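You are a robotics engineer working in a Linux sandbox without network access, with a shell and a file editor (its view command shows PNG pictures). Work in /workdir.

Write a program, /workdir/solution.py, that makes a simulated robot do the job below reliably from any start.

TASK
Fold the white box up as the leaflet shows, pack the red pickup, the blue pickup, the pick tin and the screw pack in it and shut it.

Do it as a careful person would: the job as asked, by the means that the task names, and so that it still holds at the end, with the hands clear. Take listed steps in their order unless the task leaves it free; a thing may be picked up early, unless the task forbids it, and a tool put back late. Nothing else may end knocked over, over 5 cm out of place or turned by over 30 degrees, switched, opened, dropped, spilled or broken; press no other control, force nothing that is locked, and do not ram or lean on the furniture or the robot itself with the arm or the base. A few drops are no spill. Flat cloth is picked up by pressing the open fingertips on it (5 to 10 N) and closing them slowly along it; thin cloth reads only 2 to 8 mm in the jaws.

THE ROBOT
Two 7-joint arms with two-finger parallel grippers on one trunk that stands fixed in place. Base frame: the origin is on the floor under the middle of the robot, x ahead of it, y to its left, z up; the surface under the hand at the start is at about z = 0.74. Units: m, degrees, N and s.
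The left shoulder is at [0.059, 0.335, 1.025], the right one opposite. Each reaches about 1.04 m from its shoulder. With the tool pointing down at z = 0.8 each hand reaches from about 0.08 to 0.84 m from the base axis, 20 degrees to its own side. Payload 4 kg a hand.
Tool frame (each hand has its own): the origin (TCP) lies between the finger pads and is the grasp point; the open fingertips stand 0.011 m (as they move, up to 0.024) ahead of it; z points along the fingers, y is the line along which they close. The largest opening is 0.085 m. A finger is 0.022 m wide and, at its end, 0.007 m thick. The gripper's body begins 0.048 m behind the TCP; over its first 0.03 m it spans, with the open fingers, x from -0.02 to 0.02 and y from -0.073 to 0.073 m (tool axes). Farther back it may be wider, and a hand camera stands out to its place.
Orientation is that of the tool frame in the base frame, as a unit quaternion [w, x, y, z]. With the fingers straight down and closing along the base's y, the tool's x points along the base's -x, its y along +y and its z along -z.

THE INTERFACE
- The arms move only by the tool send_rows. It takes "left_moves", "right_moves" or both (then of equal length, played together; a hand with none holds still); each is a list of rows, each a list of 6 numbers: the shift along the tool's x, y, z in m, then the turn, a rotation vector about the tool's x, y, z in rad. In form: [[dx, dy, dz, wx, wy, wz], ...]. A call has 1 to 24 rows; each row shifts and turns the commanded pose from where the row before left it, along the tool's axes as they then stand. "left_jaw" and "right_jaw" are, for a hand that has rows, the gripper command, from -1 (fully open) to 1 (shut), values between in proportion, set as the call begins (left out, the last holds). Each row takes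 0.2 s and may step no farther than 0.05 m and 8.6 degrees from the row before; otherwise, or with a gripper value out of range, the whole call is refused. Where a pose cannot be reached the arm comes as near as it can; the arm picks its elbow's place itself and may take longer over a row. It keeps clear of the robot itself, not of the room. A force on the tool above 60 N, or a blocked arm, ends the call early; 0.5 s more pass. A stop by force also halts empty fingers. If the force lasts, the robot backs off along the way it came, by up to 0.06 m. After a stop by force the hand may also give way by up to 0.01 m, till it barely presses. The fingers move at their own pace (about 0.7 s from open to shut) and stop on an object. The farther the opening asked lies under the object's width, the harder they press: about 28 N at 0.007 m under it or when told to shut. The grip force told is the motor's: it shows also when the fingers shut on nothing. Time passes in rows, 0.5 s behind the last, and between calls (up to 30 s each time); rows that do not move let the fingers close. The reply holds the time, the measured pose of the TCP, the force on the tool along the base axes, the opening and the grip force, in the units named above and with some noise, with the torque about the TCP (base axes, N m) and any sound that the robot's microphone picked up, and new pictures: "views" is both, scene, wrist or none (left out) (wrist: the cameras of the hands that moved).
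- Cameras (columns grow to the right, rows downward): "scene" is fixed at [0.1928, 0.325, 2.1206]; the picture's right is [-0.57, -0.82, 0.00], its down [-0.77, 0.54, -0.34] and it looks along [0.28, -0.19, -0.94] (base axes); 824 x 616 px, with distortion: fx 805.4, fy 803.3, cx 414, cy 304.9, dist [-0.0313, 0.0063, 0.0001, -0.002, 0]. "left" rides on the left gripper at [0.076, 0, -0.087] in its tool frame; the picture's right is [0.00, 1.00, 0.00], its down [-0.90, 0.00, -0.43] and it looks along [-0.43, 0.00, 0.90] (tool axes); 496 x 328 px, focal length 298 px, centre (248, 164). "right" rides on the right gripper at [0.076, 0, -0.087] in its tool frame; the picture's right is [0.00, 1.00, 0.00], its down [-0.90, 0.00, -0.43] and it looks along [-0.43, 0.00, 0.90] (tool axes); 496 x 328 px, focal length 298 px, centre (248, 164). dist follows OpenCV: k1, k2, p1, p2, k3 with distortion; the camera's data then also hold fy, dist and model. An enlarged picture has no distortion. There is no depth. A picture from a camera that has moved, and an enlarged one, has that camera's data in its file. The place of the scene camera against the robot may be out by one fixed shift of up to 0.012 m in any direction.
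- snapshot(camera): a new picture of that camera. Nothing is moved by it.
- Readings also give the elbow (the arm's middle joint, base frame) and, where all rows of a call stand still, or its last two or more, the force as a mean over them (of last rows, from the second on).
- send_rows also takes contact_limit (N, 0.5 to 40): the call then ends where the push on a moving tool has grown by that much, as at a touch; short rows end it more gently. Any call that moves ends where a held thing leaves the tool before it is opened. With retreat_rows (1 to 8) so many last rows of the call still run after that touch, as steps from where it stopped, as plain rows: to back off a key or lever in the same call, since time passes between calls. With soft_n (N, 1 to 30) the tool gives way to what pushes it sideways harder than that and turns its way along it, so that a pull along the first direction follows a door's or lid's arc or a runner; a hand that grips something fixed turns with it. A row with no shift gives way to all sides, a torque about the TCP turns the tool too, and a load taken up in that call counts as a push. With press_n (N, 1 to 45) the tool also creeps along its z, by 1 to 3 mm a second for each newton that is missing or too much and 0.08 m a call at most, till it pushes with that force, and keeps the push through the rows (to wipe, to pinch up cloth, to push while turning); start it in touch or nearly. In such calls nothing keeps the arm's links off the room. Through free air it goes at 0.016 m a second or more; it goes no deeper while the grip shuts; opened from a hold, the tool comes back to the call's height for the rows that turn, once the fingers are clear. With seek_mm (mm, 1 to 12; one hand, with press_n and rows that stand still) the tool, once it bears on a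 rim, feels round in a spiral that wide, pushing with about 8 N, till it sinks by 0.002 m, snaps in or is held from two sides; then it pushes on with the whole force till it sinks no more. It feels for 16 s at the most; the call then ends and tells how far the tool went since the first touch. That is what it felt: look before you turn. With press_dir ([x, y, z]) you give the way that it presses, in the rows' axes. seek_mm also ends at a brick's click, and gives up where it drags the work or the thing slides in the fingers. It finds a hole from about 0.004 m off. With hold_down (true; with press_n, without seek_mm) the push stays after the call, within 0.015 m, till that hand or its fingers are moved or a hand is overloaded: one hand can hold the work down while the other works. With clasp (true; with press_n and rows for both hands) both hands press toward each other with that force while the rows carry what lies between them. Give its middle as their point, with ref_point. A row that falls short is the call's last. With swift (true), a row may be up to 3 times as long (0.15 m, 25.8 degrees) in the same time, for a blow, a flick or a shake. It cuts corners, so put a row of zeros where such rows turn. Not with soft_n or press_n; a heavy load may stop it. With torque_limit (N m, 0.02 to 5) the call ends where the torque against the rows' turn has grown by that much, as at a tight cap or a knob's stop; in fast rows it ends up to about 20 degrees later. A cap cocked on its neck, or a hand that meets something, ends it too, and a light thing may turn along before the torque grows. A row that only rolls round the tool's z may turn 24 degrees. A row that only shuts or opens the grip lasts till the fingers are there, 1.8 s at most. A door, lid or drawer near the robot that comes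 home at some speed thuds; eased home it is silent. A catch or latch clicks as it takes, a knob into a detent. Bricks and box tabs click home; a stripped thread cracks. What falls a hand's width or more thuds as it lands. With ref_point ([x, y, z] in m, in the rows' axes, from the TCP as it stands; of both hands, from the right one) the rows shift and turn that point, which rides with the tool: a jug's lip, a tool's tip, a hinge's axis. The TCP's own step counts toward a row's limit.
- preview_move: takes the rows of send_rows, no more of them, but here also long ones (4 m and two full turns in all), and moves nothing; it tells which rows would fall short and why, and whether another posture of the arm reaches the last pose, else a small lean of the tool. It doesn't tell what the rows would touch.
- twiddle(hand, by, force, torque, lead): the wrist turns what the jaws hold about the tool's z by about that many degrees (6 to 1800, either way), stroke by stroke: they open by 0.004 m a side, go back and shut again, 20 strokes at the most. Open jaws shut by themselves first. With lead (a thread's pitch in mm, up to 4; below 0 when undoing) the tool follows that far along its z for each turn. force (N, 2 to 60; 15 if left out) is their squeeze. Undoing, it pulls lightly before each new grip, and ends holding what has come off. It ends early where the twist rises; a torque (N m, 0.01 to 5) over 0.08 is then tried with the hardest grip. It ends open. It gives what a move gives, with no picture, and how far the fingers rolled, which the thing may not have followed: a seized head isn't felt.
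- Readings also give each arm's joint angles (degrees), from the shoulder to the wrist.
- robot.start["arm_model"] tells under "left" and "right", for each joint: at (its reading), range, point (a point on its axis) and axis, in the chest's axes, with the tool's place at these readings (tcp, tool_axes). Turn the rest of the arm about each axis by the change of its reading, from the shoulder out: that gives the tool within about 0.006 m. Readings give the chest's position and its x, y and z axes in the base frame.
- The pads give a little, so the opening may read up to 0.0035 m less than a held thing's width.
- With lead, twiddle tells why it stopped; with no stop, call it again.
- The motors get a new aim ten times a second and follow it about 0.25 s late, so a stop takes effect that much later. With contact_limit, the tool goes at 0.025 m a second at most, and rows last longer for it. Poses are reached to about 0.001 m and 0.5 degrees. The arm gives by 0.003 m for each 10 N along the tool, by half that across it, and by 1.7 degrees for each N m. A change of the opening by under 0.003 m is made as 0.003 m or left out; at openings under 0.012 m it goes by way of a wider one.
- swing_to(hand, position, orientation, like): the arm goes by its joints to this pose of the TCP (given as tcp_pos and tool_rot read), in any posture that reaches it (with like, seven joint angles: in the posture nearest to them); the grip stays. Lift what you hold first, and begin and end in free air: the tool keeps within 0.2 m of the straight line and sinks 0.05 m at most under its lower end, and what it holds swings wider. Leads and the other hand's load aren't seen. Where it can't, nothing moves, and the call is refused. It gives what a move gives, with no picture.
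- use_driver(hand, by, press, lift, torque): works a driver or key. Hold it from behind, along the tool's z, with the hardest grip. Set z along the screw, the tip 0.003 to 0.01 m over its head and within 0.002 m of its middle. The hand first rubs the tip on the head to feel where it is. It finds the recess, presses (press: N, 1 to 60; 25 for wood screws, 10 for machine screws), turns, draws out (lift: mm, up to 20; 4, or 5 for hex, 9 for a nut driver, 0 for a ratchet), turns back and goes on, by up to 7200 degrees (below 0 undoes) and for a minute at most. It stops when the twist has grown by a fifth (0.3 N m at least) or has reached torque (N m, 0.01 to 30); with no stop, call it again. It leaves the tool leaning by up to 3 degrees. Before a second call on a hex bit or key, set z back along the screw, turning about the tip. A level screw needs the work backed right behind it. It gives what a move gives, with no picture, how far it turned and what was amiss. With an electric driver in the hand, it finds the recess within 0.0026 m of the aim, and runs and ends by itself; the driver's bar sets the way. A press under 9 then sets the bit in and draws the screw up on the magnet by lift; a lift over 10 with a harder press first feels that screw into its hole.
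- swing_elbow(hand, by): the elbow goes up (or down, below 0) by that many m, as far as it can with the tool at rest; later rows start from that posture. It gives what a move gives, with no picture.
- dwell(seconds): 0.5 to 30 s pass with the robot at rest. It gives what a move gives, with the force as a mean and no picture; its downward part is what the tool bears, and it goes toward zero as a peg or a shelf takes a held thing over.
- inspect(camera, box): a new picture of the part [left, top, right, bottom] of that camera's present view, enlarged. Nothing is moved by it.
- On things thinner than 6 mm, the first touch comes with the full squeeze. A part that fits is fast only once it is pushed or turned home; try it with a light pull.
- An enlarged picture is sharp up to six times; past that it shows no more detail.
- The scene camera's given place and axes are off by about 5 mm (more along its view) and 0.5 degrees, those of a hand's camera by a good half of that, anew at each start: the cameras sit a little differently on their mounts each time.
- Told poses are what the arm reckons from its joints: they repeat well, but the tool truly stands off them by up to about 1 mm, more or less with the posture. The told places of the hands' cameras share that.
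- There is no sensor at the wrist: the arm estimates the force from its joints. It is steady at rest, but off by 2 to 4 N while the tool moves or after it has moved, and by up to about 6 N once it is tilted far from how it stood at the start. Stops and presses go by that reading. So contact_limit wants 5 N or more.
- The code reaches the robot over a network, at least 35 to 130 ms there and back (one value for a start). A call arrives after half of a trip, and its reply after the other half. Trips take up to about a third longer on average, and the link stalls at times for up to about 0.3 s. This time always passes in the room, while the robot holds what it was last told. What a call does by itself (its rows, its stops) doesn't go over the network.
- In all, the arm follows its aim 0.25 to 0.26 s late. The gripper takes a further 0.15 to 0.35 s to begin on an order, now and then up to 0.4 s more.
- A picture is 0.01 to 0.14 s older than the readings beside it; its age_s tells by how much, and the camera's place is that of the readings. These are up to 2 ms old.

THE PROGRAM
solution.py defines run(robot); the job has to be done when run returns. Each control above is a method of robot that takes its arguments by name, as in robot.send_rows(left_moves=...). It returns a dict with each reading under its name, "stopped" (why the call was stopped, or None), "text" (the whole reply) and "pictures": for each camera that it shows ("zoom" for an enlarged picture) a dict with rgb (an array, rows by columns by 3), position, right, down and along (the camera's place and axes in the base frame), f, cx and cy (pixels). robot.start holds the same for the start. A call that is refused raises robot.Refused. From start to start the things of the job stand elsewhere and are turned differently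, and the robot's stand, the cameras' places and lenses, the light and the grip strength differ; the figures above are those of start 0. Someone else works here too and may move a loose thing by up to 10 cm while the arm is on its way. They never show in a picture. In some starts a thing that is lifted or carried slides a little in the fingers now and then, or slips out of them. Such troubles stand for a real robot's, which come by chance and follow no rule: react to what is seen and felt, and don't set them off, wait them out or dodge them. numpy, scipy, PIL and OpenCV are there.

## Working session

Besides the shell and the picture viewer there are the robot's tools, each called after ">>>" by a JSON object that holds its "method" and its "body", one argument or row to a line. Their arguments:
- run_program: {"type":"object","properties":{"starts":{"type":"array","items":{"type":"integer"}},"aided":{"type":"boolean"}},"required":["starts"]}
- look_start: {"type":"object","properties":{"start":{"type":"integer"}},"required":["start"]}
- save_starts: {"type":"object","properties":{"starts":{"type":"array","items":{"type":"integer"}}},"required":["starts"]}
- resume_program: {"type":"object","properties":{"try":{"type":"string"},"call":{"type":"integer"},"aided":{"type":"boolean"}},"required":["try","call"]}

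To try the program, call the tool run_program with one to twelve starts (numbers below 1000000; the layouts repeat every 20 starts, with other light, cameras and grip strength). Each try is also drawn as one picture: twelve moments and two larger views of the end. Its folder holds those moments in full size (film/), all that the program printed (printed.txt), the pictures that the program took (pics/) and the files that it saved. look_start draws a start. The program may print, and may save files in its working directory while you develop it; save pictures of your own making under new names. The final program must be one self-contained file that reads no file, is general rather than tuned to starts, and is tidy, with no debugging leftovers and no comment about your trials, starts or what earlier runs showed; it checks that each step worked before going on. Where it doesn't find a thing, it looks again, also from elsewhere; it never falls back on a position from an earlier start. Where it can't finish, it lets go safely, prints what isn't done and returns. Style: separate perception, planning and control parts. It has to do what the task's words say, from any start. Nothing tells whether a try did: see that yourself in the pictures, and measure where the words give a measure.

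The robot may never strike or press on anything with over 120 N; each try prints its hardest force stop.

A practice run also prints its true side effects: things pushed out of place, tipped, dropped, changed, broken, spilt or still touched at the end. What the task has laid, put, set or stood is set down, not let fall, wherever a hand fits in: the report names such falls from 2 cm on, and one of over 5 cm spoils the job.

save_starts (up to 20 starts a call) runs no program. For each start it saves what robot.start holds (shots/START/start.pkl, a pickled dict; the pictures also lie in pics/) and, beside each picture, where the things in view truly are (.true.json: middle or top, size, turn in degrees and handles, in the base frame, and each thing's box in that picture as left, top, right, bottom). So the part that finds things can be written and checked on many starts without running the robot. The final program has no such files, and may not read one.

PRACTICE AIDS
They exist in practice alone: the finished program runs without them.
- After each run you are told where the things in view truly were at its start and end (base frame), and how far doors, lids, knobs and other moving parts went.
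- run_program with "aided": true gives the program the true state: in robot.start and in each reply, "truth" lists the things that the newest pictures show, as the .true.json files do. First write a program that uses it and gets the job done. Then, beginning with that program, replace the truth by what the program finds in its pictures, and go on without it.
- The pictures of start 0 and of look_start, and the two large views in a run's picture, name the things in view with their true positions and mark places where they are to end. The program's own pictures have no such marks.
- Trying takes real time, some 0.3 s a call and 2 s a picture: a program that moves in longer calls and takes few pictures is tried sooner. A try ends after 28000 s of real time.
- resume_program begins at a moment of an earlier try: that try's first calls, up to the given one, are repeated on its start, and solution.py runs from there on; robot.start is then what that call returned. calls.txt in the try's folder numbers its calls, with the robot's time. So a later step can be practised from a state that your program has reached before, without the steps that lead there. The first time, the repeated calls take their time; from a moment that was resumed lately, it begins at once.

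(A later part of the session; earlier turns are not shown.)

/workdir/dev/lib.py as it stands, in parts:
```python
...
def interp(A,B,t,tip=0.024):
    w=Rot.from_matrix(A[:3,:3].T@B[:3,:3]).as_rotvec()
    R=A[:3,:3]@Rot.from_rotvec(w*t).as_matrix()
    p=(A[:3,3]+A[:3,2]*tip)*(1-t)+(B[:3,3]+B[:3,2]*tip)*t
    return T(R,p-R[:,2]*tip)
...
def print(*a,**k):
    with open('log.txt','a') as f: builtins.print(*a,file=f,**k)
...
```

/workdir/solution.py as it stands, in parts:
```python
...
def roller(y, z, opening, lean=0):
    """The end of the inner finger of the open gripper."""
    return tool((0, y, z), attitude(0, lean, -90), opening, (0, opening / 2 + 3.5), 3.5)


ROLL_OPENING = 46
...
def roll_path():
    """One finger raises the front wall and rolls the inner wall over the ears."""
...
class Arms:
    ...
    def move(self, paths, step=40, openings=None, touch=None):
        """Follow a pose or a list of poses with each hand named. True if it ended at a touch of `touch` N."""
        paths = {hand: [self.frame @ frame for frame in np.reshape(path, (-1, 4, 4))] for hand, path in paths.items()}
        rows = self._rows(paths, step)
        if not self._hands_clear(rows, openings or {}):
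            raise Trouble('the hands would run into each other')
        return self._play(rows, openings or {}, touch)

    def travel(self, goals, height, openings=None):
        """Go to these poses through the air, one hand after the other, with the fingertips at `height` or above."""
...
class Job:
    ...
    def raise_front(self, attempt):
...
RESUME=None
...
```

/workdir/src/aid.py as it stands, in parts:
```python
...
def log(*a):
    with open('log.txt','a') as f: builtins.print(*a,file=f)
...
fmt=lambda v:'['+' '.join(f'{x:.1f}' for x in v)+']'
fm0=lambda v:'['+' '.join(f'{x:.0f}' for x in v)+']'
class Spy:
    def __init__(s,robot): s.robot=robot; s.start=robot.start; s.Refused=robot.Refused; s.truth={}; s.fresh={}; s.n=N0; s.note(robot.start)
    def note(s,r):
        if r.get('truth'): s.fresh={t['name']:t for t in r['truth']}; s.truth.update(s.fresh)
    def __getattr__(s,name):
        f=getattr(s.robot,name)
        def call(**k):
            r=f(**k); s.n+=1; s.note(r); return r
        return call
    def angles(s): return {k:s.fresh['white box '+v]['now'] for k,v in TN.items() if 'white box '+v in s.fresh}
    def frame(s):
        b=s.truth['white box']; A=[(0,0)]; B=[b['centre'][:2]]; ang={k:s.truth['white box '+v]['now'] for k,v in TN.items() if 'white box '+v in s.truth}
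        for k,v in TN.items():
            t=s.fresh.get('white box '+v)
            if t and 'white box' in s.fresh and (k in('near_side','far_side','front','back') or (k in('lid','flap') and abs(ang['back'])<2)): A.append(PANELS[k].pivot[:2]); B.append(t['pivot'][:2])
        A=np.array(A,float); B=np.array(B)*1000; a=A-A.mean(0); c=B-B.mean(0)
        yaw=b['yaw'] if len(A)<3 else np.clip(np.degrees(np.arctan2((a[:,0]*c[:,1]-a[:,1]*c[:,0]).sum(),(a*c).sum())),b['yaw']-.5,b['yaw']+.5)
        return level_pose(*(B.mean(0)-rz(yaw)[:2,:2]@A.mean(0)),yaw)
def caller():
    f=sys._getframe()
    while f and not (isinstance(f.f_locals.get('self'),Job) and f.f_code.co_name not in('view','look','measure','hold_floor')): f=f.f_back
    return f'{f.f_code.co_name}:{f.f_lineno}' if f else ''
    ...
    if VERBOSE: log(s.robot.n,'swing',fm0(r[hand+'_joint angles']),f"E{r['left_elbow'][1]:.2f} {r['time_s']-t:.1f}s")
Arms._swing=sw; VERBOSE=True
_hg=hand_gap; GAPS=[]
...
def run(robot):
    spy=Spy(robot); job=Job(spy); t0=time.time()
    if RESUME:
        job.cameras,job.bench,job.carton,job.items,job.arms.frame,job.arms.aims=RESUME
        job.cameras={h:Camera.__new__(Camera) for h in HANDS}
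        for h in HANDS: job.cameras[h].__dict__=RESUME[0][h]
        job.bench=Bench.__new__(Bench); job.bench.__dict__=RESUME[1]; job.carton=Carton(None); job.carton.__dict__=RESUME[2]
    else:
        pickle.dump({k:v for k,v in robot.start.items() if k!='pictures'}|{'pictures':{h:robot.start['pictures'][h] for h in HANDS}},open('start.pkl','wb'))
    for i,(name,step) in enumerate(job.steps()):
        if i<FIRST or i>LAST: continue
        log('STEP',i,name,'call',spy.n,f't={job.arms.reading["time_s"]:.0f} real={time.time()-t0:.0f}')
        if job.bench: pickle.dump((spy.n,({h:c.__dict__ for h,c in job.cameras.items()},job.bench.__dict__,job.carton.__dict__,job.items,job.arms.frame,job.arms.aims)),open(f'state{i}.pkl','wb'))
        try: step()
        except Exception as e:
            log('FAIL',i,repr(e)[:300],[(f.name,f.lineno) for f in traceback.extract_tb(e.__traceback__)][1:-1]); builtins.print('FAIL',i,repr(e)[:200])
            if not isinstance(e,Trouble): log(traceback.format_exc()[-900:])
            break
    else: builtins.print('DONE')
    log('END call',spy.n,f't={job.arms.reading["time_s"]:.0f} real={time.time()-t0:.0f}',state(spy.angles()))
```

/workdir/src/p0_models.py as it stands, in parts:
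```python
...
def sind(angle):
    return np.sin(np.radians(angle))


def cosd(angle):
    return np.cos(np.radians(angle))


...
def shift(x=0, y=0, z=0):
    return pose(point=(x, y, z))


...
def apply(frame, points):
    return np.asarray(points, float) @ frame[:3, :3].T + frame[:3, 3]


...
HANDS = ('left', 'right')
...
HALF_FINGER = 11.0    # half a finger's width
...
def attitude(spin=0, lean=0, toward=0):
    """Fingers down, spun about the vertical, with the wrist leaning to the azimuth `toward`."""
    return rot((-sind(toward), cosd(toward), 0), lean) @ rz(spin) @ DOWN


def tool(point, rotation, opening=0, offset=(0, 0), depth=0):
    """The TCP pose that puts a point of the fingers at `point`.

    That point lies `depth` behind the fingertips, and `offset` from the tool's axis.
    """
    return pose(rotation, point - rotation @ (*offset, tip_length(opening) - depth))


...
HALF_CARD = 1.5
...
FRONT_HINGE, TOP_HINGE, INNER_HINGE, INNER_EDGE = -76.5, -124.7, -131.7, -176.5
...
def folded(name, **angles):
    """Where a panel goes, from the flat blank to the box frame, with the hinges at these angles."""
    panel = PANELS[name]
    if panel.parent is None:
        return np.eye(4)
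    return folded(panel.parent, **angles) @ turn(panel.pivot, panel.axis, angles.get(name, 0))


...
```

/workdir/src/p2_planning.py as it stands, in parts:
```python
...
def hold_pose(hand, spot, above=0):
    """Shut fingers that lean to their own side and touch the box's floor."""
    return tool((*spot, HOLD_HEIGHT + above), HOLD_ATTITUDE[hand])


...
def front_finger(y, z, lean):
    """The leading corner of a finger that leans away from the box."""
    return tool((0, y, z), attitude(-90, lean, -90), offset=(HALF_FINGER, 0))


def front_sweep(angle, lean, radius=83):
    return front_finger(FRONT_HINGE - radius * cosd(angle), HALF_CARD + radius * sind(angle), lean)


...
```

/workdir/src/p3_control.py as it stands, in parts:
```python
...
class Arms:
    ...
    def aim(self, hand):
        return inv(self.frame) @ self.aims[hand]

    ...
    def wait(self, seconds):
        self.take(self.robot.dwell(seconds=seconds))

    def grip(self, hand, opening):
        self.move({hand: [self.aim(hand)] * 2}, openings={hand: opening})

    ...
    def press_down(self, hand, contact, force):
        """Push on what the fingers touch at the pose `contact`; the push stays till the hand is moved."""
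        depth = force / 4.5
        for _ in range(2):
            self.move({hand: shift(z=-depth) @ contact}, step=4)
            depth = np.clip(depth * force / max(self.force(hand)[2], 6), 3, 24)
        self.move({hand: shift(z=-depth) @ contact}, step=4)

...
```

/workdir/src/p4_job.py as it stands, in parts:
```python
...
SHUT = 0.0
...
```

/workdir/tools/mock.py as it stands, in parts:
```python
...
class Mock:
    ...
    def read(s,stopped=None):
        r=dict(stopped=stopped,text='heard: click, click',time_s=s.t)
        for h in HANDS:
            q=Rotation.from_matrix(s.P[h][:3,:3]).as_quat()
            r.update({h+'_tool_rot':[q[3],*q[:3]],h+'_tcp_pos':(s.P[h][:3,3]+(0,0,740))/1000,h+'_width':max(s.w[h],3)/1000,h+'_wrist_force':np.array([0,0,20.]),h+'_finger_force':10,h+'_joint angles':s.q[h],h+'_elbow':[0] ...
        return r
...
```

```bash
cd /workdir && cat > mk <<'EOF'
#!/usr/bin/env python3
"""mk [truth] [last=N] [from=RUN:STEP] [at=RUN:CALL exp=FILE] [final]"""
import sys,glob,pickle,zlib,base64,py_compile,os
os.chdir('/workdir'); a=dict((x.split('=')+[1])[:2] for x in sys.argv[1:])
s=''.join(open(f).read() for f in sorted(glob.glob('src/p*.py')))
def rundir(r):
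    r,_,k=r.partition('.'); return sorted(glob.glob(f'runs/{r}_start{k or "*"}'))[0]
if 'final' not in a:
    first,res,n0=0,'None',0
    if 'from' in a or 'at' in a:
        r,first=a.get('from',a.get('at')).split(':'); d=rundir(r)
        if 'at' in a:
            n0=int(first); first,dyn=pickle.load(open(f'{d}/calls.pkl','rb'))[n0]; _,st=pickle.load(open(f'{d}/state{first}.pkl','rb')); st=st[:2]+pickle.loads(dyn)
        else: n0,st=pickle.load(open(f'{d}/state{first}.pkl','rb'))
        print('resume',os.path.basename(d),'call',n0)
        res=f"__import__('pickle').loads(__import__('zlib').decompress(__import__('base64').b64decode({base64.b64encode(zlib.compress(pickle.dumps(st)))!r})))"
    s+=f"\nTRUTH={'truth' in a}; FIRST={first}; LAST={a.get('last',99)}; N0={n0}; EXPERIMENT=None\nRESUME={res}\n"+open('src/aid.py').read()
    if 'exp' in a: s+='\n'+open(a['exp']).read()+'\nEXPERIMENT=experiment\n'
open('solution.py','w').write(s); py_compile.compile('solution.py',doraise=True)
EOF
python3 - <<'EOF'
import re
p='/workdir/src/aid.py'; s=open(p).read()
s=s.replace("""        def call(**k):
            r=f(**k)""","""        def call(**k):
            j=s.job
            if j.carton: CALLS[s.n]=(s.step,pickle.dumps((j.carton.__dict__,j.items,j.arms.frame,j.arms.aims)))
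            r=f(**k)""")
s=s.replace("class Spy:","CALLS={}\nclass Spy:")
s=s.replace("spy=Spy(robot); job=Job(spy); t0=time.time()","spy=Spy(robot); job=Job(spy); spy.job=job; t0=time.time()")
s=s.replace("        if i<FIRST or i>LAST: continue\n","        if i<FIRST or i>LAST: continue\n        spy.step=i\n        if EXPERIMENT and i==FIRST: step=lambda:EXPERIMENT(job)\n")
s=s.replace("    log('END call'","    CALLS[spy.n]=(spy.step,pickle.dumps((job.carton.__dict__,job.items,job.arms.frame,job.arms.aims))); pickle.dump(CALLS,open('calls.pkl','wb'))\n    log('END call'")
s=s.replace("while f and not (isinstance(f.f_locals.get('self'),Job)","while f and f.f_code.co_name!='experiment' and not (isinstance(f.f_locals.get('self'),Job)")
s=s.replace("VERBOSE=True","VERBOSE=False")
open(p,'w').write(s)
EOF
cat > dev/x1.py <<'EOF'
def experiment(self):
    arms=self.arms
    self.raise_front(0)
    arms.travel({'right': roller(-160, 80, ROLL_OPENING, 25)}, 130, {'right': ROLL_OPENING})
    path = roll_path()
    arms.move({'right': [roller(-140, 76, ROLL_OPENING, 25)] + path[:3]}, step=6)
    arms.move({'right': path[3:]}, step=4)
    for y,z in ((-41,26),(-46,24),(-50,23),(-54,23),(-58,23.5),(-62,24),(-66,24.5),(-70,25)):
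        arms.move({'right': roller(y,z,ROLL_OPENING)}, step=2)
EOF
./mk truth from=044:4 exp=dev/x1.py last=4; cat pr
```

```text
resume 044_start2 call 121
#!/bin/bash
# pr RUN|last [regex] [width]
if [ "$1" = last ]; then d=$(ls -d /workdir/runs/* | sort -V | tail -1); else d=$(ls -d /workdir/runs/$1_* | head -1); fi
grep -E "${2:-.}" $d/log.txt | cut -c1-${3:-190}
```

>>> {"method": "resume_program", "body": {
  "try": "044_start2",
  "call": 121,
  "aided": true
}}

```text
start 2: the program crashed; ended at 265 s after 0 calls; force stops 0; side effects: order box is still touched; picture: runs/045_start2/film.png
truly, at the start (base frame, m): white box middle [0.504, 0.146, 0.741], turned -2.0 degrees; red pickup middle [0.416, -0.113, 0.75], turned 70.0 degrees; white box inside top [0.504, 0.147, 0.743], turned -2.0 degrees; blue pickup middle [0.518, -0.115, 0.75], turned 83.0 degrees; pick tin middle [0.604, -0.086, 0.749], turned -160.0 degrees; screw pack middle [0.676, -0.196, 0.749], turned 71.0 degrees; cream dome knob middle [0.51, -0.275, 0.749], turned 90.0 degrees; white box back wall middle [0.508, 0.246, 0.741], turned to -0.0 degrees (shut 90.0, open 0.0); control pot middle [0.489, -0.341, 0.756], turned -82.0 degrees; cream dome knob middle [0.58, -0.275, 0.749], turned 90.0 degrees; white box left back ear middle [0.397, 0.25, 0.741], turned to 0.0 degrees (shut 90.0, open 0.0); control pot middle [0.559, -0.338, 0.756], turned -102.0 degrees; white box lid middle [0.512, 0.342, 0.741], turned to 0.0 degrees (shut 90.0, open 0.0); white box left lid wing middle [0.412, 0.349, 0.741], turned to 0.0 degrees (shut 90.0, open 0.0); white box left side middle [0.393, 0.15, 0.741], turned to 0.0 degrees (shut 90.0, open 0.0); white box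 right back ear middle [0.618, 0.241, 0.741], turned to 0.0 degrees (shut 90.0, open 0.0)
truly, at the end (base frame, m): white box middle [0.506, 0.151, 0.741], turned -2.0 degrees; red pickup middle [0.416, -0.113, 0.75], turned 70.0 degrees; white box inside top [0.506, 0.153, 0.743], turned -2.0 degrees; blue pickup middle [0.518, -0.115, 0.75], turned 83.0 degrees; pick tin middle [0.604, -0.086, 0.749], turned -160.0 degrees; screw pack middle [0.676, -0.196, 0.749], turned 71.0 degrees; white box back wall middle [0.509, 0.252, 0.741], turned to 0.0 degrees (shut 90.0, open 0.0); white box right back ear middle [0.602, 0.248, 0.765], turned to -1.0 degrees (shut 90.0, open 0.0); white box left back ear middle [0.416, 0.255, 0.764], turned to -1.0 degrees (shut 90.0, open 0.0); white box right side middle [0.598, 0.148, 0.765], turned to 75.3 degrees (shut 90.0, open 0.0); white box left side middle [0.413, 0.155, 0.765], turned to 74.7 degrees (shut 90.0, open 0.0); white box lid middle [0.513, 0.348, 0.741], turned to -0.0 degrees (shut 90.0, open 0.0); white box right front ear middle [0.568, 0.07, 0.772], turned to 78.9 degrees (shut 90.0, open 0.0); white box left front ear middle [0.438, 0.075, 0.772], turned to 78.6 degrees (shut 90.0, open 0.0); white box right lid wing middle [0.613, 0.347, 0.742], turned to 0.0 degrees (shut 90.0, open 0.0); white box left lid wing middle [0.412, 0.354, 0.742], turned to 0.0 degrees (shut 90.0, open 0.0)
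truly, parts that move: white box back wall turns from 90 (shut) to 0 (open) degrees: -0 at the start, -0 to -0 on the way, 0 at the end; white box left back ear turns from 90 (shut) to 0 (open) degrees: 0 at the start, -4.3 to 0 on the way, -1 at the end; white box lid turns from 90 (shut) to 0 (open) degrees: 0 at the start, 0 to 0 on the way, -0 at the end; white box left lid wing turns from 90 (shut) to 0 (open) degrees: 0 at the start, 0 to 0 on the way, 0 at the end; white box left side turns from 90 (shut) to 0 (open) degrees: 0 at the start, 0 to 136.6 on the way, 74.7 at the end; white box right back ear turns from 90 (shut) to 0 (open) degrees: 0 at the start, -3.9 to 0 on the way, -1 at the end; white box inner wall turns from 90 (shut) to 0 (open) degrees: 0 at the start, 0 to 0 on the way, -0 at the end; white box wall top turns from 90 (shut) to 0 (open) degrees: -0 at the start, -0 to -0 on the way, -0 at the end
Traceback (most recent call last):
  File "solution.py", line 1577, in run
    spy=Spy(robot); job=Job(spy); spy.job=job; t0=time.time()
                        ~~~^^^^^
  File "solution.py", line 1045, in __init__
    self.cameras = {hand: Camera(robot.start['pictures'][hand]['rgb']) for hand in HANDS}
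                                 ~~~~~~~~~~~~~~~~~~~~~~~^^^^^^
KeyError: 'left'
```

```bash
cd /workdir && ./pr last . 200
```

```text
grep: /workdir/runs/045_start2/log.txt: No such file or directory
```

```bash
cd /workdir && python3 - <<'EOF'
p='/workdir/src/aid.py'; s=open(p).read()
s=s.replace("    spy=Spy(robot); job=Job(spy)","    if RESUME: robot.start['pictures']={h:{'rgb':np.full((9,9,3),99,np.uint8)} for h in HANDS}\n    spy=Spy(robot); job=Job(spy)")
open(p,'w').write(s)
EOF
./mk truth from=044:4 exp=dev/x1.py last=4
```

```text
resume 044_start2 call 121
```

>>> {"method": "resume_program", "body": {
  "try": "044_start2",
  "call": 121,
  "aided": true
}}

```text
start 2: the program ran to its end; ended at 326 s after 29 calls; force stops 0; side effects: order box is still touched; order box inner is still touched; picture: runs/046_start2/film.png
truly, at the start (base frame, m): white box middle [0.504, 0.146, 0.741], turned -2.0 degrees; red pickup middle [0.416, -0.113, 0.75], turned 70.0 degrees; white box inside top [0.504, 0.147, 0.743], turned -2.0 degrees; blue pickup middle [0.518, -0.115, 0.75], turned 83.0 degrees; pick tin middle [0.604, -0.086, 0.749], turned -160.0 degrees; screw pack middle [0.676, -0.196, 0.749], turned 71.0 degrees; cream dome knob middle [0.51, -0.275, 0.749], turned 90.0 degrees; white box back wall middle [0.508, 0.246, 0.741], turned to -0.0 degrees (shut 90.0, open 0.0); control pot middle [0.489, -0.341, 0.756], turned -82.0 degrees; cream dome knob middle [0.58, -0.275, 0.749], turned 90.0 degrees; white box left back ear middle [0.397, 0.25, 0.741], turned to 0.0 degrees (shut 90.0, open 0.0); control pot middle [0.559, -0.338, 0.756], turned -102.0 degrees; white box lid middle [0.512, 0.342, 0.741],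 turned to 0.0 degrees (shut 90.0, open 0.0); white box left lid wing middle [0.412, 0.349, 0.741], turned to 0.0 degrees (shut 90.0, open 0.0); white box left side middle [0.393, 0.15, 0.741], turned to 0.0 degrees (shut 90.0, open 0.0); white box right back ear middle [0.618, 0.241, 0.741], turned to 0.0 degrees (shut 90.0, open 0.0)
truly, at the end (base frame, m): white box middle [0.509, 0.148, 0.741], turned -2.0 degrees; red pickup middle [0.416, -0.113, 0.75], turned 70.0 degrees; white box inside top [0.509, 0.15, 0.743], turned -2.0 degrees; blue pickup middle [0.518, -0.115, 0.75], turned 83.0 degrees; pick tin middle [0.604, -0.086, 0.749], turned -160.0 degrees; white box wall top middle [0.506, 0.074, 0.789], turned to 96.8 degrees (shut 90.0, open 0.0); white box front wall middle [0.506, 0.071, 0.766], turned to 88.7 degrees (shut 90.0, open 0.0); white box inner wall middle [0.507, 0.086, 0.767], turned to 62.0 degrees (shut 90.0, open 0.0); white box back wall middle [0.513, 0.249, 0.742], turned to 0.1 degrees (shut 90.0, open 0.0); white box right back ear middle [0.599, 0.245, 0.765], turned to -1.0 degrees (shut 90.0, open 0.0); white box left back ear middle [0.426, 0.251, 0.765], turned to -1.0 degrees (shut 90.0, open 0.0); white box right side middle [0.595, 0.145, 0.766], turned to 90.0 degrees (shut 90.0, open 0.0); white box left side middle [0.423, 0.151, 0.766], turned to 90.0 degrees (shut 90.0, open 0.0); white box lid middle [0.516, 0.344, 0.742], turned to -0.1 degrees (shut 90.0, open 0.0); white box right lid wing middle [0.616, 0.344, 0.742], turned to 0.0 degrees (shut 90.0, open 0.0); white box left lid wing middle [0.416, 0.351, 0.742], turned to 0.0 degrees (shut 90.0, open 0.0)
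truly, parts that move: white box back wall turns from 90 (shut) to 0 (open) degrees: -0 at the start, -0 to 0.1 on the way, 0.1 at the end; white box left back ear turns from 90 (shut) to 0 (open) degrees: 0 at the start, -1 to 0 on the way, -1 at the end; white box lid turns from 90 (shut) to 0 (open) degrees: 0 at the start, -0.1 to 0 on the way, -0.1 at the end; white box left lid wing turns from 90 (shut) to 0 (open) degrees: 0 at the start, 0 to 0 on the way, 0 at the end; white box left side turns from 90 (shut) to 0 (open) degrees: 0 at the start, 0 to 90.2 on the way, 90 at the end; white box right back ear turns from 90 (shut) to 0 (open) degrees: 0 at the start, -1 to 0 on the way, -1 at the end; white box right side turns from 90 (shut) to 0 (open) degrees: 75.3 at the start, 74.2 to 90.2 on the way, 90 at the end; white box right front ear turns from 90 (shut) to 0 (open) degrees: 78.9 at the start, 78.8 to 93.9 on the way, 89.5 at the end
DONE
```

```bash
cd /workdir && ./pr last . 200
```

```text
STEP 4 raise the front wall and lock the inner wall call 121 t=265 real=0
122 raise_front:1233 r [-0.5 -192.4 6.9] e[-1 1 -0] F[-1 0 -1] w0 s532 J-52,59,16  ns=75 fs=75 nfe=79 ffe=79
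123 raise_front:1234 r [0.1 -192.8 0.0] e[0 0 0] F[-1 -1 -0] w0 s531 J-51,58,15 STOP  row 7 (right hand):  changed by as much as was asked; the commanded p
124 raise_front:1236 l [0.7 50.6 9.2] e[1 1 6] F[-4 3 15] w0 s464 J-5,48,145 E0.42 
125 raise_front:1236 l [0.3 50.5 9.0] e[0 1 13] F[-6 5 30] w0 s464 J-5,48,145 E0.42 
126 raise_front:1236 l [0.3 50.4 9.0] e[0 0 13] F[-6 5 30] w0 s464 J-5,48,145 E0.42 
127 raise_front:1238 r [-0.3 -188.9 0.7] e[-0 -9 0] F[-4 -15 4] w0 s539 J-51,60,15 
129 raise_front:1240 r [0.8 -156.0 49.7] e[1 -3 4] F[-1 -7 6] w0 s561 J-53,65,17  top=56 in=14
130 raise_front:1241 r [0.2 -197.9 8.9] e[0 1 0] F[-0 1 1] w0 s444 J-62,26,31  top=27 in=0
131 raise_front:1242 r [-0.3 -166.7 7.7] e[-0 1 -0] F[-0 -1 0] w0 s453 J-61,25,27  top=30
133 raise_front:1243 r [0.0 -62.2 77.9] e[0 0 1] F[1 -2 -2] w0 s549 J-61,49,18  nfe=90 ffe=90 fr=81 top=50 in=8
135 raise_front:1245 r [-0.4 -184.4 75.7] e[-0 1 0] F[0 1 1] w0 s473 J-66,41,26  nfe=79 fr=44 top=28 in=2
136 raise_front:1247 r [-0.5 -79.3 206.9] e[-0 2 -0] F[-1 -0 -2] w85 s558 J-72,58,24  ffe=79
  FIT 138_raise_front [508.6 150.2 -2.0] moved [2.9 -0.8 0.1] fr=44 top=26 ns=74 nfe=79 fs=74 ffe=79
139 experiment:1604 r [-0.3 -180.5 62.3] e[-0 1 -1] F[-2 0 1] w46 s475 J-83,56,102 
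140 experiment:1606 r [-0.1 -101.6 77.9] e[-0 1 1] F[-2 -0 2] w46 s528 J-81,62,98  nfe=84 ffe=84 fr=74 top=35
142 experiment:1607 r [-0.0 -65.6 28.8] e[-0 2 2] F[1 -1 3] w46 s617 J-70,80,100  ns=89 fs=89 nfe=92 ffe=92 fr=90 top=89 in=36
143 experiment:1609 r [-0.5 -65.1 21.7] e[-0 2 2] F[0 0 3] w46 s616 J-70,79,100  top=97
144 experiment:1609 r [-0.9 -68.5 18.8] e[-1 4 1] F[1 4 0] w47 s612 J-70,78,100  in=40
145 experiment:1609 r [-1.5 -72.1 17.4] e[-2 4 0] F[2 4 -1] w47 s609 J-70,78,99  nfe=90 ffe=90 in=46
146 experiment:1609 r [-1.9 -75.9 17.1] e[-2 5 0] F[1 6 -2] w47 s606 J-70,78,99  in=51
147 experiment:1609 r [-2.1 -79.6 17.5] e[-2 5 0] F[1 6 -4] w47 s604 J-70,78,99  in=56
148 experiment:1609 r [-2.4 -82.7 18.1] e[-2 6 0] F[1 6 -3] w47 s601 J-70,77,99  in=61
149 experiment:1609 r [-2.6 -84.5 19.1] e[-3 8 1] F[1 10 -3] w48 g4 s598 J-70,77,99 
150 experiment:1609 r [-2.3 -86.4 20.8] e[-2 10 2] F[1 12 -0] w48 g6 s596 J-70,77,99 
END call 150 t=326 real=65 ns=90 fs=90 nfe=90 ffe=90 fr=89 top=97 in=62
```

```bash
cd /workdir && cat > dev/x1.py <<'EOF'
def inner_arc(z,angle,push):
    r=INNER_HINGE-INNER_EDGE
    return tool((0,INNER_HINGE-HALF_FINGER-r*cosd(angle)+push,z+r*sind(angle)),attitude(-90))
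def experiment(self):
    arms=self.arms; z=0.3
    arms.press_down('left', hold_pose('left', (0, 50)), 42)
    held=arms.aim('left')
    arms.move({'right':[inner_arc(z,0,0),inner_arc(z,0,17)],'left':[held,shift(y=-8)@held]},step=3)
    for a,p in((8,17),(16,17),(24,16),(32,14),(40,12),(50,9),(60,7)):
        arms.move({'right':inner_arc(z,a,p)},step=3)
    arms.wait(3)
    arms.move({'right':[inner_arc(z,50,-3),inner_arc(z,35,-14)],'left':held},step=5)
EOF
./mk truth at=046:126 exp=dev/x1.py last=4
```

```text
resume 046_start2 call 126
```

>>> {"method": "resume_program", "body": {
  "try": "046_start2",
  "call": 126,
  "aided": true
}}

```text
start 2: the program ran to its end; ended at 292 s after 13 calls; force stops 0; side effects: order box is still touched; picture: runs/047_start2/film.png
truly, at the start (base frame, m): white box middle [0.504, 0.146, 0.741], turned -2.0 degrees; red pickup middle [0.416, -0.113, 0.75], turned 70.0 degrees; white box inside top [0.504, 0.147, 0.743], turned -2.0 degrees; blue pickup middle [0.518, -0.115, 0.75], turned 83.0 degrees; pick tin middle [0.604, -0.086, 0.749], turned -160.0 degrees; screw pack middle [0.676, -0.196, 0.749], turned 71.0 degrees; cream dome knob middle [0.51, -0.275, 0.749], turned 90.0 degrees; white box back wall middle [0.508, 0.246, 0.741], turned to -0.0 degrees (shut 90.0, open 0.0); control pot middle [0.489, -0.341, 0.756], turned -82.0 degrees; cream dome knob middle [0.58, -0.275, 0.749], turned 90.0 degrees; white box left back ear middle [0.397, 0.25, 0.741], turned to 0.0 degrees (shut 90.0, open 0.0); control pot middle [0.559, -0.338, 0.756], turned -102.0 degrees; white box lid middle [0.512, 0.342, 0.741], turned to 0.0 degrees (shut 90.0, open 0.0); white box left lid wing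 middle [0.412, 0.349, 0.741], turned to 0.0 degrees (shut 90.0, open 0.0); white box left side middle [0.393, 0.15, 0.741], turned to 0.0 degrees (shut 90.0, open 0.0); white box right back ear middle [0.618, 0.241, 0.741], turned to 0.0 degrees (shut 90.0, open 0.0)
truly, at the end (base frame, m): white box middle [0.509, 0.151, 0.741], turned -2.0 degrees; red pickup middle [0.416, -0.113, 0.75], turned 70.0 degrees; white box inside top [0.509, 0.152, 0.743], turned -2.0 degrees; blue pickup middle [0.518, -0.115, 0.75], turned 83.0 degrees; pick tin middle [0.604, -0.086, 0.749], turned -160.0 degrees; white box back wall middle [0.513, 0.251, 0.741], turned to 0.0 degrees (shut 90.0, open 0.0); white box inner wall middle [0.503, -0.001, 0.754], turned to 30.1 degrees (shut 90.0, open 0.0); white box wall top middle [0.504, 0.023, 0.742], turned to 0.9 degrees (shut 90.0, open 0.0); white box right back ear middle [0.606, 0.247, 0.765], turned to -1.0 degrees (shut 90.0, open 0.0); white box left back ear middle [0.419, 0.254, 0.764], turned to -1.0 degrees (shut 90.0, open 0.0); white box front wall middle [0.505, 0.05, 0.741], turned to -0.0 degrees (shut 90.0, open 0.0); white box right side middle [0.602, 0.147, 0.765], turned to 75.3 degrees (shut 90.0, open 0.0); white box left side middle [0.416, 0.154, 0.765], turned to 74.7 degrees (shut 90.0, open 0.0); white box left front ear middle [0.441, 0.074, 0.772], turned to 78.6 degrees (shut 90.0, open 0.0); white box lid middle [0.516, 0.347, 0.742], turned to -0.0 degrees (shut 90.0, open 0.0); white box right front ear middle [0.571, 0.069, 0.772], turned to 78.9 degrees (shut 90.0, open 0.0)
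truly, parts that move: white box back wall turns from 90 (shut) to 0 (open) degrees: -0 at the start, -0 to -0 on the way, 0 at the end; white box left back ear turns from 90 (shut) to 0 (open) degrees: 0 at the start, -1 to 0 on the way, -1 at the end; white box lid turns from 90 (shut) to 0 (open) degrees: 0 at the start, 0 to 0 on the way, -0 at the end; white box left lid wing turns from 90 (shut) to 0 (open) degrees: 0 at the start, 0 to 0 on the way, 0 at the end; white box left side turns from 90 (shut) to 0 (open) degrees: 0 at the start, 0 to 74.7 on the way, 74.7 at the end; white box right back ear turns from 90 (shut) to 0 (open) degrees: 0 at the start, -1 to 0 on the way, -1 at the end; white box right side turns from 90 (shut) to 0 (open) degrees: 75.3 at the start, 75.3 to 75.3 on the way, 75.3 at the end; white box right front ear turns from 90 (shut) to 0 (open) degrees: 78.9 at the start, 78.9 to 78.9 on the way, 78.9 at the end
DONE
```

```bash
cd /workdir && ./pr last . 200; head -3 runs/046_start2/calls.txt | cut -c1-200; tail -2 runs/046_start2/calls.txt | cut -c1-200
```

```text
STEP 4 raise the front wall and lock the inner wall call 126 t=273 real=0
127 experiment:1606 l [0.9 50.5 9.2] e[1 1 9] F[-4 4 22] w0 s464 J-5,48,145 E0.42  ns=75 fs=75 nfe=79 ffe=79
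128 experiment:1606 l [1.0 50.4 9.1] e[1 0 18] F[-8 6 40] w0 s465 J-5,48,146 E0.42 
129 experiment:1606 l [1.1 50.3 9.1] e[1 0 19] F[-8 6 40] w0 s465 J-5,48,146 E0.42 
130 experiment:1608 r [0.5 -189.1 0.9] e[0 -19 1] F[-6 -28 7] w0 s544 J-50,61,15 | l [1.5 50.2 8.7] e[1 8 18] F[-10 17 43] w0 s463 J-5,48,145 E0.42 
131 experiment:1610 r [1.1 -189.0 2.7] e[1 -19 -4] F[-2 -25 -1] w0 s545 J-50,62,15 
132 experiment:1610 r [1.4 -187.5 10.2] e[1 -19 -2] F[-2 -26 1] w0 s547 J-51,62,16  top=5 in=6
133 experiment:1610 r [2.0 -185.3 18.0] e[2 -18 -0] F[-3 -26 4] w0 s548 J-51,63,16  top=10 in=11
134 experiment:1610 r [2.1 -181.9 25.5] e[2 -15 2] F[-2 -23 7] w0 s549 J-52,64,16  top=14 in=16
135 experiment:1610 r [2.0 -177.0 32.6] e[2 -12 4] F[-3 -21 10] w0 s551 J-52,64,17  in=28
136 experiment:1610 r [2.2 -169.1 39.7] e[2 -7 5] F[-1 -13 11] w0 s553 J-52,64,17  top=10 in=45
137 experiment:1610 r [2.2 -161.7 44.1] e[2 -4 5] F[-1 -8 8] w0 s557 J-53,64,17  in=56
139 experiment:1612 r [-0.1 -193.1 26.0] e[-0 0 0] F[-0 -1 -2] w0 s534 J-53,61,17 | l [3.3 50.6 9.0] e[3 1 19] F[-5 5 41] w0 s465 J-6,48,146 E0.42  top=1 in=30
END call 139 t=292 real=26 ns=75 fs=75 nfe=79 in=30
1 2.2 s swing_to
2 3.0 s send_rows
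3 4.7 s send_rows
149 324.8 s send_rows
150 325.9 s send_rows
```

```bash
cd /workdir && cat > dev/x1.py <<'EOF'
ST=((46,2,30,39,25),(60,5,35,39,25),(72,7,38,39,20),(80,8,41,39,15),(88,10,44,38,10),(89,14,56,37,5),(89,26,62,36,0),(89,40,68,35,0),(89,50,76,34,0),(89,58,84,33,0),(89,65,92,32,0),(89,70,100,31,0),(90,74,106,31,0))
def experiment(self):
    arms=self.arms
    arms.move({'right': [front_finger(-195, 30, 20), front_finger(-190, 15, 35)]}, step=10)
    arms.move({'right': [front_sweep(9, 35, 95), front_sweep(9, 35)]}, step=5)
    for part in np.array_split(np.linspace(15, 105, 24),4):
        arms.move({'right': [front_sweep(angle, np.interp(angle, (20, 100), (35, 20))) for angle in part]}, step=7)
    arms.wait(4)
    arms.move({'right': [front_sweep(angle, 25) for angle in range(100, 49, -10)] + [front_finger(-175, 80, 25)]}, step=20)
    arms.travel({'right': roller(-160, 80, ROLL_OPENING, 25)}, 130, {'right': ROLL_OPENING})
    for f,t,i,a,lean in ST:
        _, y, z = apply(folded('inner', front=f, top=t, inner=i), (0, INNER_HINGE - a, HALF_CARD - 5))
        w=46 if f+t+i<185 else min(46,y+76)
        log('   want',f,t,i,fmt((y,z,w)))
        arms.move({'right': [roller(y,z,w,lean)]*(1 if w==46 else 3)}, step=4, openings={'right':w if w>12.5 else SHUT})
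EOF
./mk truth at=047:139 exp=dev/x1.py last=4
```

```text
resume 047_start2 call 139
```

>>> {"method": "resume_program", "body": {
  "try": "047_start2",
  "call": 139,
  "aided": true
}}

```text
start 2: the program ran to its end; ended at 331 s after 20 calls; force stops 0; side effects: order box is still touched; order box roll is still touched; order box inner is still touched; picture: runs/048_start2/film.png
truly, at the start (base frame, m): white box middle [0.504, 0.146, 0.741], turned -2.0 degrees; red pickup middle [0.416, -0.113, 0.75], turned 70.0 degrees; white box inside top [0.504, 0.147, 0.743], turned -2.0 degrees; blue pickup middle [0.518, -0.115, 0.75], turned 83.0 degrees; pick tin middle [0.604, -0.086, 0.749], turned -160.0 degrees; screw pack middle [0.676, -0.196, 0.749], turned 71.0 degrees; cream dome knob middle [0.51, -0.275, 0.749], turned 90.0 degrees; white box back wall middle [0.508, 0.246, 0.741], turned to -0.0 degrees (shut 90.0, open 0.0); control pot middle [0.489, -0.341, 0.756], turned -82.0 degrees; cream dome knob middle [0.58, -0.275, 0.749], turned 90.0 degrees; white box left back ear middle [0.397, 0.25, 0.741], turned to 0.0 degrees (shut 90.0, open 0.0); control pot middle [0.559, -0.338, 0.756], turned -102.0 degrees; white box lid middle [0.512, 0.342, 0.741], turned to 0.0 degrees (shut 90.0, open 0.0); white box left lid wing middle [0.412, 0.349, 0.741], turned to 0.0 degrees (shut 90.0, open 0.0); white box left side middle [0.393, 0.15, 0.741], turned to 0.0 degrees (shut 90.0, open 0.0); white box right back ear middle [0.618, 0.241, 0.741], turned to 0.0 degrees (shut 90.0, open 0.0)
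truly, at the end (base frame, m): white box middle [0.51, 0.15, 0.741], turned -2.0 degrees; red pickup middle [0.416, -0.113, 0.75], turned 70.0 degrees; white box inside top [0.51, 0.151, 0.743], turned -2.0 degrees; blue pickup middle [0.518, -0.115, 0.75], turned 83.0 degrees; pick tin middle [0.604, -0.086, 0.749], turned -160.0 degrees; white box wall top middle [0.507, 0.077, 0.793], turned to 25.0 degrees (shut 90.0, open 0.0); white box inner wall middle [0.508, 0.102, 0.793], turned to 68.0 degrees (shut 90.0, open 0.0); white box back wall middle [0.514, 0.25, 0.741], turned to 0.0 degrees (shut 90.0, open 0.0); white box front wall middle [0.507, 0.074, 0.766], turned to 92.1 degrees (shut 90.0, open 0.0); white box left front ear middle [0.445, 0.085, 0.77], turned to 101.1 degrees (shut 90.0, open 0.0); white box right back ear middle [0.605, 0.246, 0.765], turned to -1.0 degrees (shut 90.0, open 0.0); white box left back ear middle [0.423, 0.254, 0.765], turned to -1.0 degrees (shut 90.0, open 0.0); white box right side middle [0.6, 0.146, 0.765], turned to 80.2 degrees (shut 90.0, open 0.0); white box left side middle [0.419, 0.154, 0.765], turned to 80.2 degrees (shut 90.0, open 0.0); white box lid middle [0.518, 0.346, 0.741], turned to -0.0 degrees (shut 90.0, open 0.0); white box right lid wing middle [0.618, 0.345, 0.742], turned to 0.0 degrees (shut 90.0, open 0.0)
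truly, parts that move: white box back wall turns from 90 (shut) to 0 (open) degrees: -0 at the start, -0 to -0 on the way, 0 at the end; white box left back ear turns from 90 (shut) to 0 (open) degrees: 0 at the start, -1 to 0 on the way, -1 at the end; white box lid turns from 90 (shut) to 0 (open) degrees: 0 at the start, 0 to 0 on the way, -0 at the end; white box left lid wing turns from 90 (shut) to 0 (open) degrees: 0 at the start, 0 to 0 on the way, 0 at the end; white box left side turns from 90 (shut) to 0 (open) degrees: 0 at the start, 0 to 80.2 on the way, 80.2 at the end; white box right back ear turns from 90 (shut) to 0 (open) degrees: 0 at the start, -1 to 0 on the way, -1 at the end; white box inner wall turns from 90 (shut) to 0 (open) degrees: -0 at the start, -0 to 79.8 on the way, 68 at the end; white box wall top turns from 90 (shut) to 0 (open) degrees: -0 at the start, -0 to 25 on the way, 25 at the end
FAIL 4 Trouble('the right hand cannot follow its path')
```

```bash
cd /workdir && ./pr last . 200
```

```text
STEP 4 raise the front wall and lock the inner wall call 139 t=292 real=0
140 experiment:1604 r [0.1 -198.7 9.5] e[0 0 1] F[0 -0 1] w0 s444 J-63,27,30  ns=75 fs=75 nfe=79 ffe=79 in=30
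141 experiment:1605 r [-0.6 -167.8 8.4] e[-1 -0 0] F[0 -1 -1] w0 s453 J-62,26,26  in=33
142 experiment:1607 r [-0.3 -154.6 42.9] e[-0 -0 0] F[-0 -1 -1] w0 s463 J-64,30,25  fr=16 top=7 in=43
143 experiment:1607 r [-0.2 -130.0 68.2] e[-0 0 1] F[1 -1 1] w0 s486 J-65,38,22  fr=36 in=49
144 experiment:1607 r [-0.2 -98.6 80.1] e[-0 0 1] F[-2 -2 -2] w0 s517 J-64,45,20  fr=58
145 experiment:1607 r [-0.1 -65.6 79.4] e[-0 -0 2] F[0 -2 1] w0 s547 J-61,50,18  nfe=86 ffe=87 fr=81
147 experiment:1609 r [0.3 -184.8 76.7] e[0 0 1] F[-2 0 1] w0 s473 J-66,41,26  nfe=79 ffe=79 fr=44 top=1 in=30
148 experiment:1610 r [-0.2 -181.1 64.0] e[-0 0 1] F[1 -0 -2] w46 s472 J-83,56,102 
   want 46 2 30 [-127.7 78.5 46.0]
149 experiment:1615 r [-0.3 -148.3 63.5] e[-0 1 2] F[-1 -1 2] w46 s485 J-82,55,100  in=40
   want 60 5 35 [-101.7 88.9 46.0]
150 experiment:1615 r [-0.2 -122.9 72.6] e[-0 0 0] F[0 -1 -1] w46 s499 J-82,56,99  fr=60 top=4
   want 72 7 38 [-79.5 91.2 46.0]
151 experiment:1615 r [-0.1 -101.3 77.9] e[-0 1 1] F[-1 -1 -1] w46 s526 J-80,62,98  nfe=84 ffe=84 fr=74
   want 80 8 41 [-64.5 89.4 46.0]
152 experiment:1615 r [0.4 -88.3 77.9] e[0 0 1] F[0 -1 -0] w46 s551 J-78,66,98  nfe=87 ffe=87 fr=81
   want 88 10 44 [-50.3 83.9 46.0]
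153 experiment:1615 r [-0.8 -74.9 74.8] e[-1 0 1] F[-0 -1 -1] w46 s578 J-77,73,98  nfe=91 ffe=91 fr=89 in=46
   want 89 14 56 [-43.0 74.4 46.0]
154 experiment:1615 r [-0.3 -67.8 68.5] e[-0 1 2] F[-0 -1 4] w46 s600 J-74,77,99  nfe=96 ffe=96 top=9 in=55
   want 89 26 62 [-38.7 62.9 46.0]
155 experiment:1615 r [-0.0 -62.2 63.3] e[-0 3 6] F[0 -0 7] w47 s621 J-72,82,100  fr=92 in=64
   want 89 40 68 [-38.0 49.7 38.0]
156 experiment:1615 r [0.0 -55.9 56.1] e[0 5 11] F[0 0 14] w40 s622 J-71,81,100  ns=78 in=79
   want 89 50 76 [-41.3 38.9 34.7]
157 experiment:1615 r [-0.0 -58.4 54.4] e[-0 4 20] F[-2 -4 28] w38 g9 s620 J-70,82,100  fs=79 nfe=98
   want 89 58 84 [-46.8 31.0 29.2]
158 experiment:1615 r [-0.0 -60.6 53.6] e[-0 4 27] F[-4 -7 38] w35 g15 s617 J-70,81,100  ffe=99 top=15
   want 89 65 92 [-53.5 25.6 22.5]
159 experiment:1615 r [0.1 -62.7 54.3] e[0 0 0] F[-6 -9 47] w27 g16 s617 J-72,81,99  ns=80 top=25 in=68
FAIL 4 Trouble('the right hand cannot follow its path') [('<lambda>', 1589), ('experiment', 1615), ('move', 906), ('play', 1521), ('_play', 982)]
END call 159 t=330 real=45 ns=80 fs=80 nfe=101 ffe=101 fr=92 top=25 in=68
```

```bash
cd /workdir && cat > dev/x1.py <<'EOF'
def experiment(self):
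    arms=self.arms
    for w,z,l in ((36,26,-4),(28,22,-8),(22,20,-12)):
        arms.move({'right': [roller(FRONT_HINGE+w+0.4*l,z,w,l)]*3}, step=4, openings={'right':w})
    for w,z,l in ((18,22,-9),(14,24,-6),(0,25,-3),(0,25,0),(0,25,3),(0,22,0),(0,16,0)):
        v=max(w,12)
        arms.move({'right': [roller(FRONT_HINGE+v+0.4*min(l,0),z,v,l)]*3}, step=4, openings={'right':w})
    arms.grip('right',40)
    arms.move({'right': tool((0, -73, 75), attitude())}, step=20)
EOF
./mk truth at=046:142 exp=dev/x1.py last=4
```

```text
resume 046_start2 call 142
```

>>> {"method": "resume_program", "body": {
  "try": "046_start2",
  "call": 142,
  "aided": true
}}

```text
start 2: the program ran to its end; ended at 335 s after 12 calls; force stops 0; side effects: order box is still touched; picture: runs/049_start2/film.png
truly, at the start (base frame, m): white box middle [0.504, 0.146, 0.741], turned -2.0 degrees; red pickup middle [0.416, -0.113, 0.75], turned 70.0 degrees; white box inside top [0.504, 0.147, 0.743], turned -2.0 degrees; blue pickup middle [0.518, -0.115, 0.75], turned 83.0 degrees; pick tin middle [0.604, -0.086, 0.749], turned -160.0 degrees; screw pack middle [0.676, -0.196, 0.749], turned 71.0 degrees; cream dome knob middle [0.51, -0.275, 0.749], turned 90.0 degrees; white box back wall middle [0.508, 0.246, 0.741], turned to -0.0 degrees (shut 90.0, open 0.0); control pot middle [0.489, -0.341, 0.756], turned -82.0 degrees; cream dome knob middle [0.58, -0.275, 0.749], turned 90.0 degrees; white box left back ear middle [0.397, 0.25, 0.741], turned to 0.0 degrees (shut 90.0, open 0.0); control pot middle [0.559, -0.338, 0.756], turned -102.0 degrees; white box lid middle [0.512, 0.342, 0.741], turned to 0.0 degrees (shut 90.0, open 0.0); white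 box left lid wing middle [0.412, 0.349, 0.741], turned to 0.0 degrees (shut 90.0, open 0.0); white box left side middle [0.393, 0.15, 0.741], turned to 0.0 degrees (shut 90.0, open 0.0); white box right back ear middle [0.618, 0.241, 0.741], turned to 0.0 degrees (shut 90.0, open 0.0)
truly, at the end (base frame, m): white box middle [0.509, 0.15, 0.741], turned -2.0 degrees; red pickup middle [0.416, -0.113, 0.75], turned 70.0 degrees; white box inside top [0.509, 0.151, 0.743], turned -2.0 degrees; blue pickup middle [0.518, -0.115, 0.75], turned 83.0 degrees; pick tin middle [0.604, -0.086, 0.749], turned -160.0 degrees; white box back wall middle [0.513, 0.25, 0.742], turned to 0.0 degrees (shut 90.0, open 0.0); white box wall top middle [0.506, 0.076, 0.79], turned to 76.4 degrees (shut 90.0, open 0.0); white box inner wall middle [0.506, 0.08, 0.767], turned to 102.6 degrees (shut 90.0, open 0.0); white box front wall middle [0.506, 0.073, 0.766], turned to 89.6 degrees (shut 90.0, open 0.0); white box right back ear middle [0.6, 0.247, 0.765], turned to -1.0 degrees (shut 90.0, open 0.0); white box left back ear middle [0.425, 0.253, 0.765], turned to -1.0 degrees (shut 90.0, open 0.0); white box right side middle [0.596, 0.147, 0.766], turned to 88.6 degrees (shut 90.0, open 0.0); white box left side middle [0.422, 0.153, 0.766], turned to 88.6 degrees (shut 90.0, open 0.0); white box lid middle [0.516, 0.346, 0.742], turned to -0.0 degrees (shut 90.0, open 0.0); white box right lid wing middle [0.617, 0.345, 0.742], turned to 0.0 degrees (shut 90.0, open 0.0); white box left lid wing middle [0.416, 0.353, 0.742], turned to 0.0 degrees (shut 90.0, open 0.0)
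truly, parts that move: white box back wall turns from 90 (shut) to 0 (open) degrees: -0 at the start, -0 to -0 on the way, 0 at the end; white box left back ear turns from 90 (shut) to 0 (open) degrees: 0 at the start, -1 to 0 on the way, -1 at the end; white box lid turns from 90 (shut) to 0 (open) degrees: 0 at the start, 0 to 0 on the way, -0 at the end; white box left lid wing turns from 90 (shut) to 0 (open) degrees: 0 at the start, 0 to 0 on the way, 0 at the end; white box left side turns from 90 (shut) to 0 (open) degrees: 0 at the start, 0 to 90 on the way, 88.6 at the end; white box right back ear turns from 90 (shut) to 0 (open) degrees: 0 at the start, -1 to 0 on the way, -1 at the end; white box inner wall turns from 90 (shut) to 0 (open) degrees: -0 at the start, -0 to 107.8 on the way, 102.6 at the end; white box wall top turns from 90 (shut) to 0 (open) degrees: -0 at the start, -0 to 97 on the way, 76.4 at the end
DONE
```

```bash
cd /workdir && ./pr last . 200
```

```text
STEP 4 raise the front wall and lock the inner wall call 142 t=316 real=0
143 experiment:1604 r [-0.5 -62.5 25.4] e[-0 1 3] F[0 -1 4] w37 s635 J-68,84,101  ns=90 fs=90 nfe=90 ffe=90 fr=89 top=97 in=36
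144 experiment:1604 r [-0.2 -67.7 23.9] e[-0 2 3] F[1 1 3] w29 s647 J-66,87,102  in=52
145 experiment:1604 r [-0.1 -71.1 23.6] e[-0 3 4] F[0 0 2] w25 g8 s660 J-65,91,104  in=61
146 experiment:1607 r [-0.1 -71.2 23.9] e[-0 4 3] F[1 4 3] w23 g15 s648 J-66,88,102  top=94 in=65
147 experiment:1607 r [-0.0 -71.6 24.6] e[-0 4 3] F[2 4 1] w19 g15 s635 J-67,84,101  top=82 in=82
148 experiment:1607 r [0.0 -72.3 25.0] e[0 3 3] F[1 -0 3] w13 g21 s623 J-69,81,100  top=70 in=102
149 experiment:1607 r [-0.1 -73.8 24.8] e[-0 0 3] F[-1 -4 5] w9 g25 s611 J-70,79,100  top=73 in=108
150 experiment:1607 r [0.1 -73.8 24.8] e[0 0 4] F[2 -1 6] w10 g26 s599 J-70,76,99 
151 experiment:1607 r [-0.1 -73.8 24.8] e[-0 0 6] F[-2 -7 11] w9 g25 s611 J-69,79,100 
152 experiment:1607 r [-0.2 -73.7 24.8] e[-0 0 12] F[-2 -9 20] w9 g25 s610 J-69,79,100 
153 experiment:1608 r [-0.4 -74.0 25.2] e[-0 0 13] F[1 -2 0] w40 s610 J-69,79,100  top=76 in=103
154 experiment:1609 r [-0.3 -72.5 75.5] e[-0 1 1] F[-1 -1 -3] w40 s620 J-70,83,102 
END call 154 t=335 real=26 ns=89 fs=89 nfe=90 ffe=90 fr=90 top=76 in=103
```

```bash
cd /workdir && cat > dev/x1.py <<'EOF'
DY=0
def experiment(self):
    arms=self.arms
    for k,p in enumerate(roll_path()[3:]):
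        arms.move({'right': shift(y=DY*min(1,(k+1)/2,(8-k)/3))@p}, step=4)
    for w,z,l in ((36,26,-4),(28,22,-8),(22,20,-12)):
        arms.move({'right': [roller(FRONT_HINGE+w+0.4*l,z,w,l)]*3}, step=4, openings={'right':w})
    for w,z,l in ((18,22,-9),(14,24,-6),(0,25,-3),(0,25,0)):
        v=max(w,12)
        arms.move({'right': [roller(FRONT_HINGE+v+0.4*min(l,0),z,v,l)]*3}, step=4, openings={'right':w})
    for z in (14,8,2):
        arms.move({'right': roller(FRONT_HINGE+12,z,12,0)}, step=3)
    arms.grip('right',40)
    arms.move({'right': tool((0, -73, 75), attitude())}, step=20)
EOF
sed -i 's/^DY=.*/DY=-5/' dev/x1.py; ./mk truth at=046:140 exp=dev/x1.py last=4
cat > ps <<'EOF'
#!/bin/bash
# short log
/workdir/pr ${1:-last} "${2:-.}" 400 | sed -E 's/ s[0-9]+ J[-0-9,]+//g; s/ E0\.[0-9]+//g; s/experiment:[0-9]+ //; s/\.[0-9]([] ])/\1/g; s/  +/ /g' | cut -c1-${3:-150}
EOF
chmod +x ps
```

```text
resume 046_start2 call 140
```

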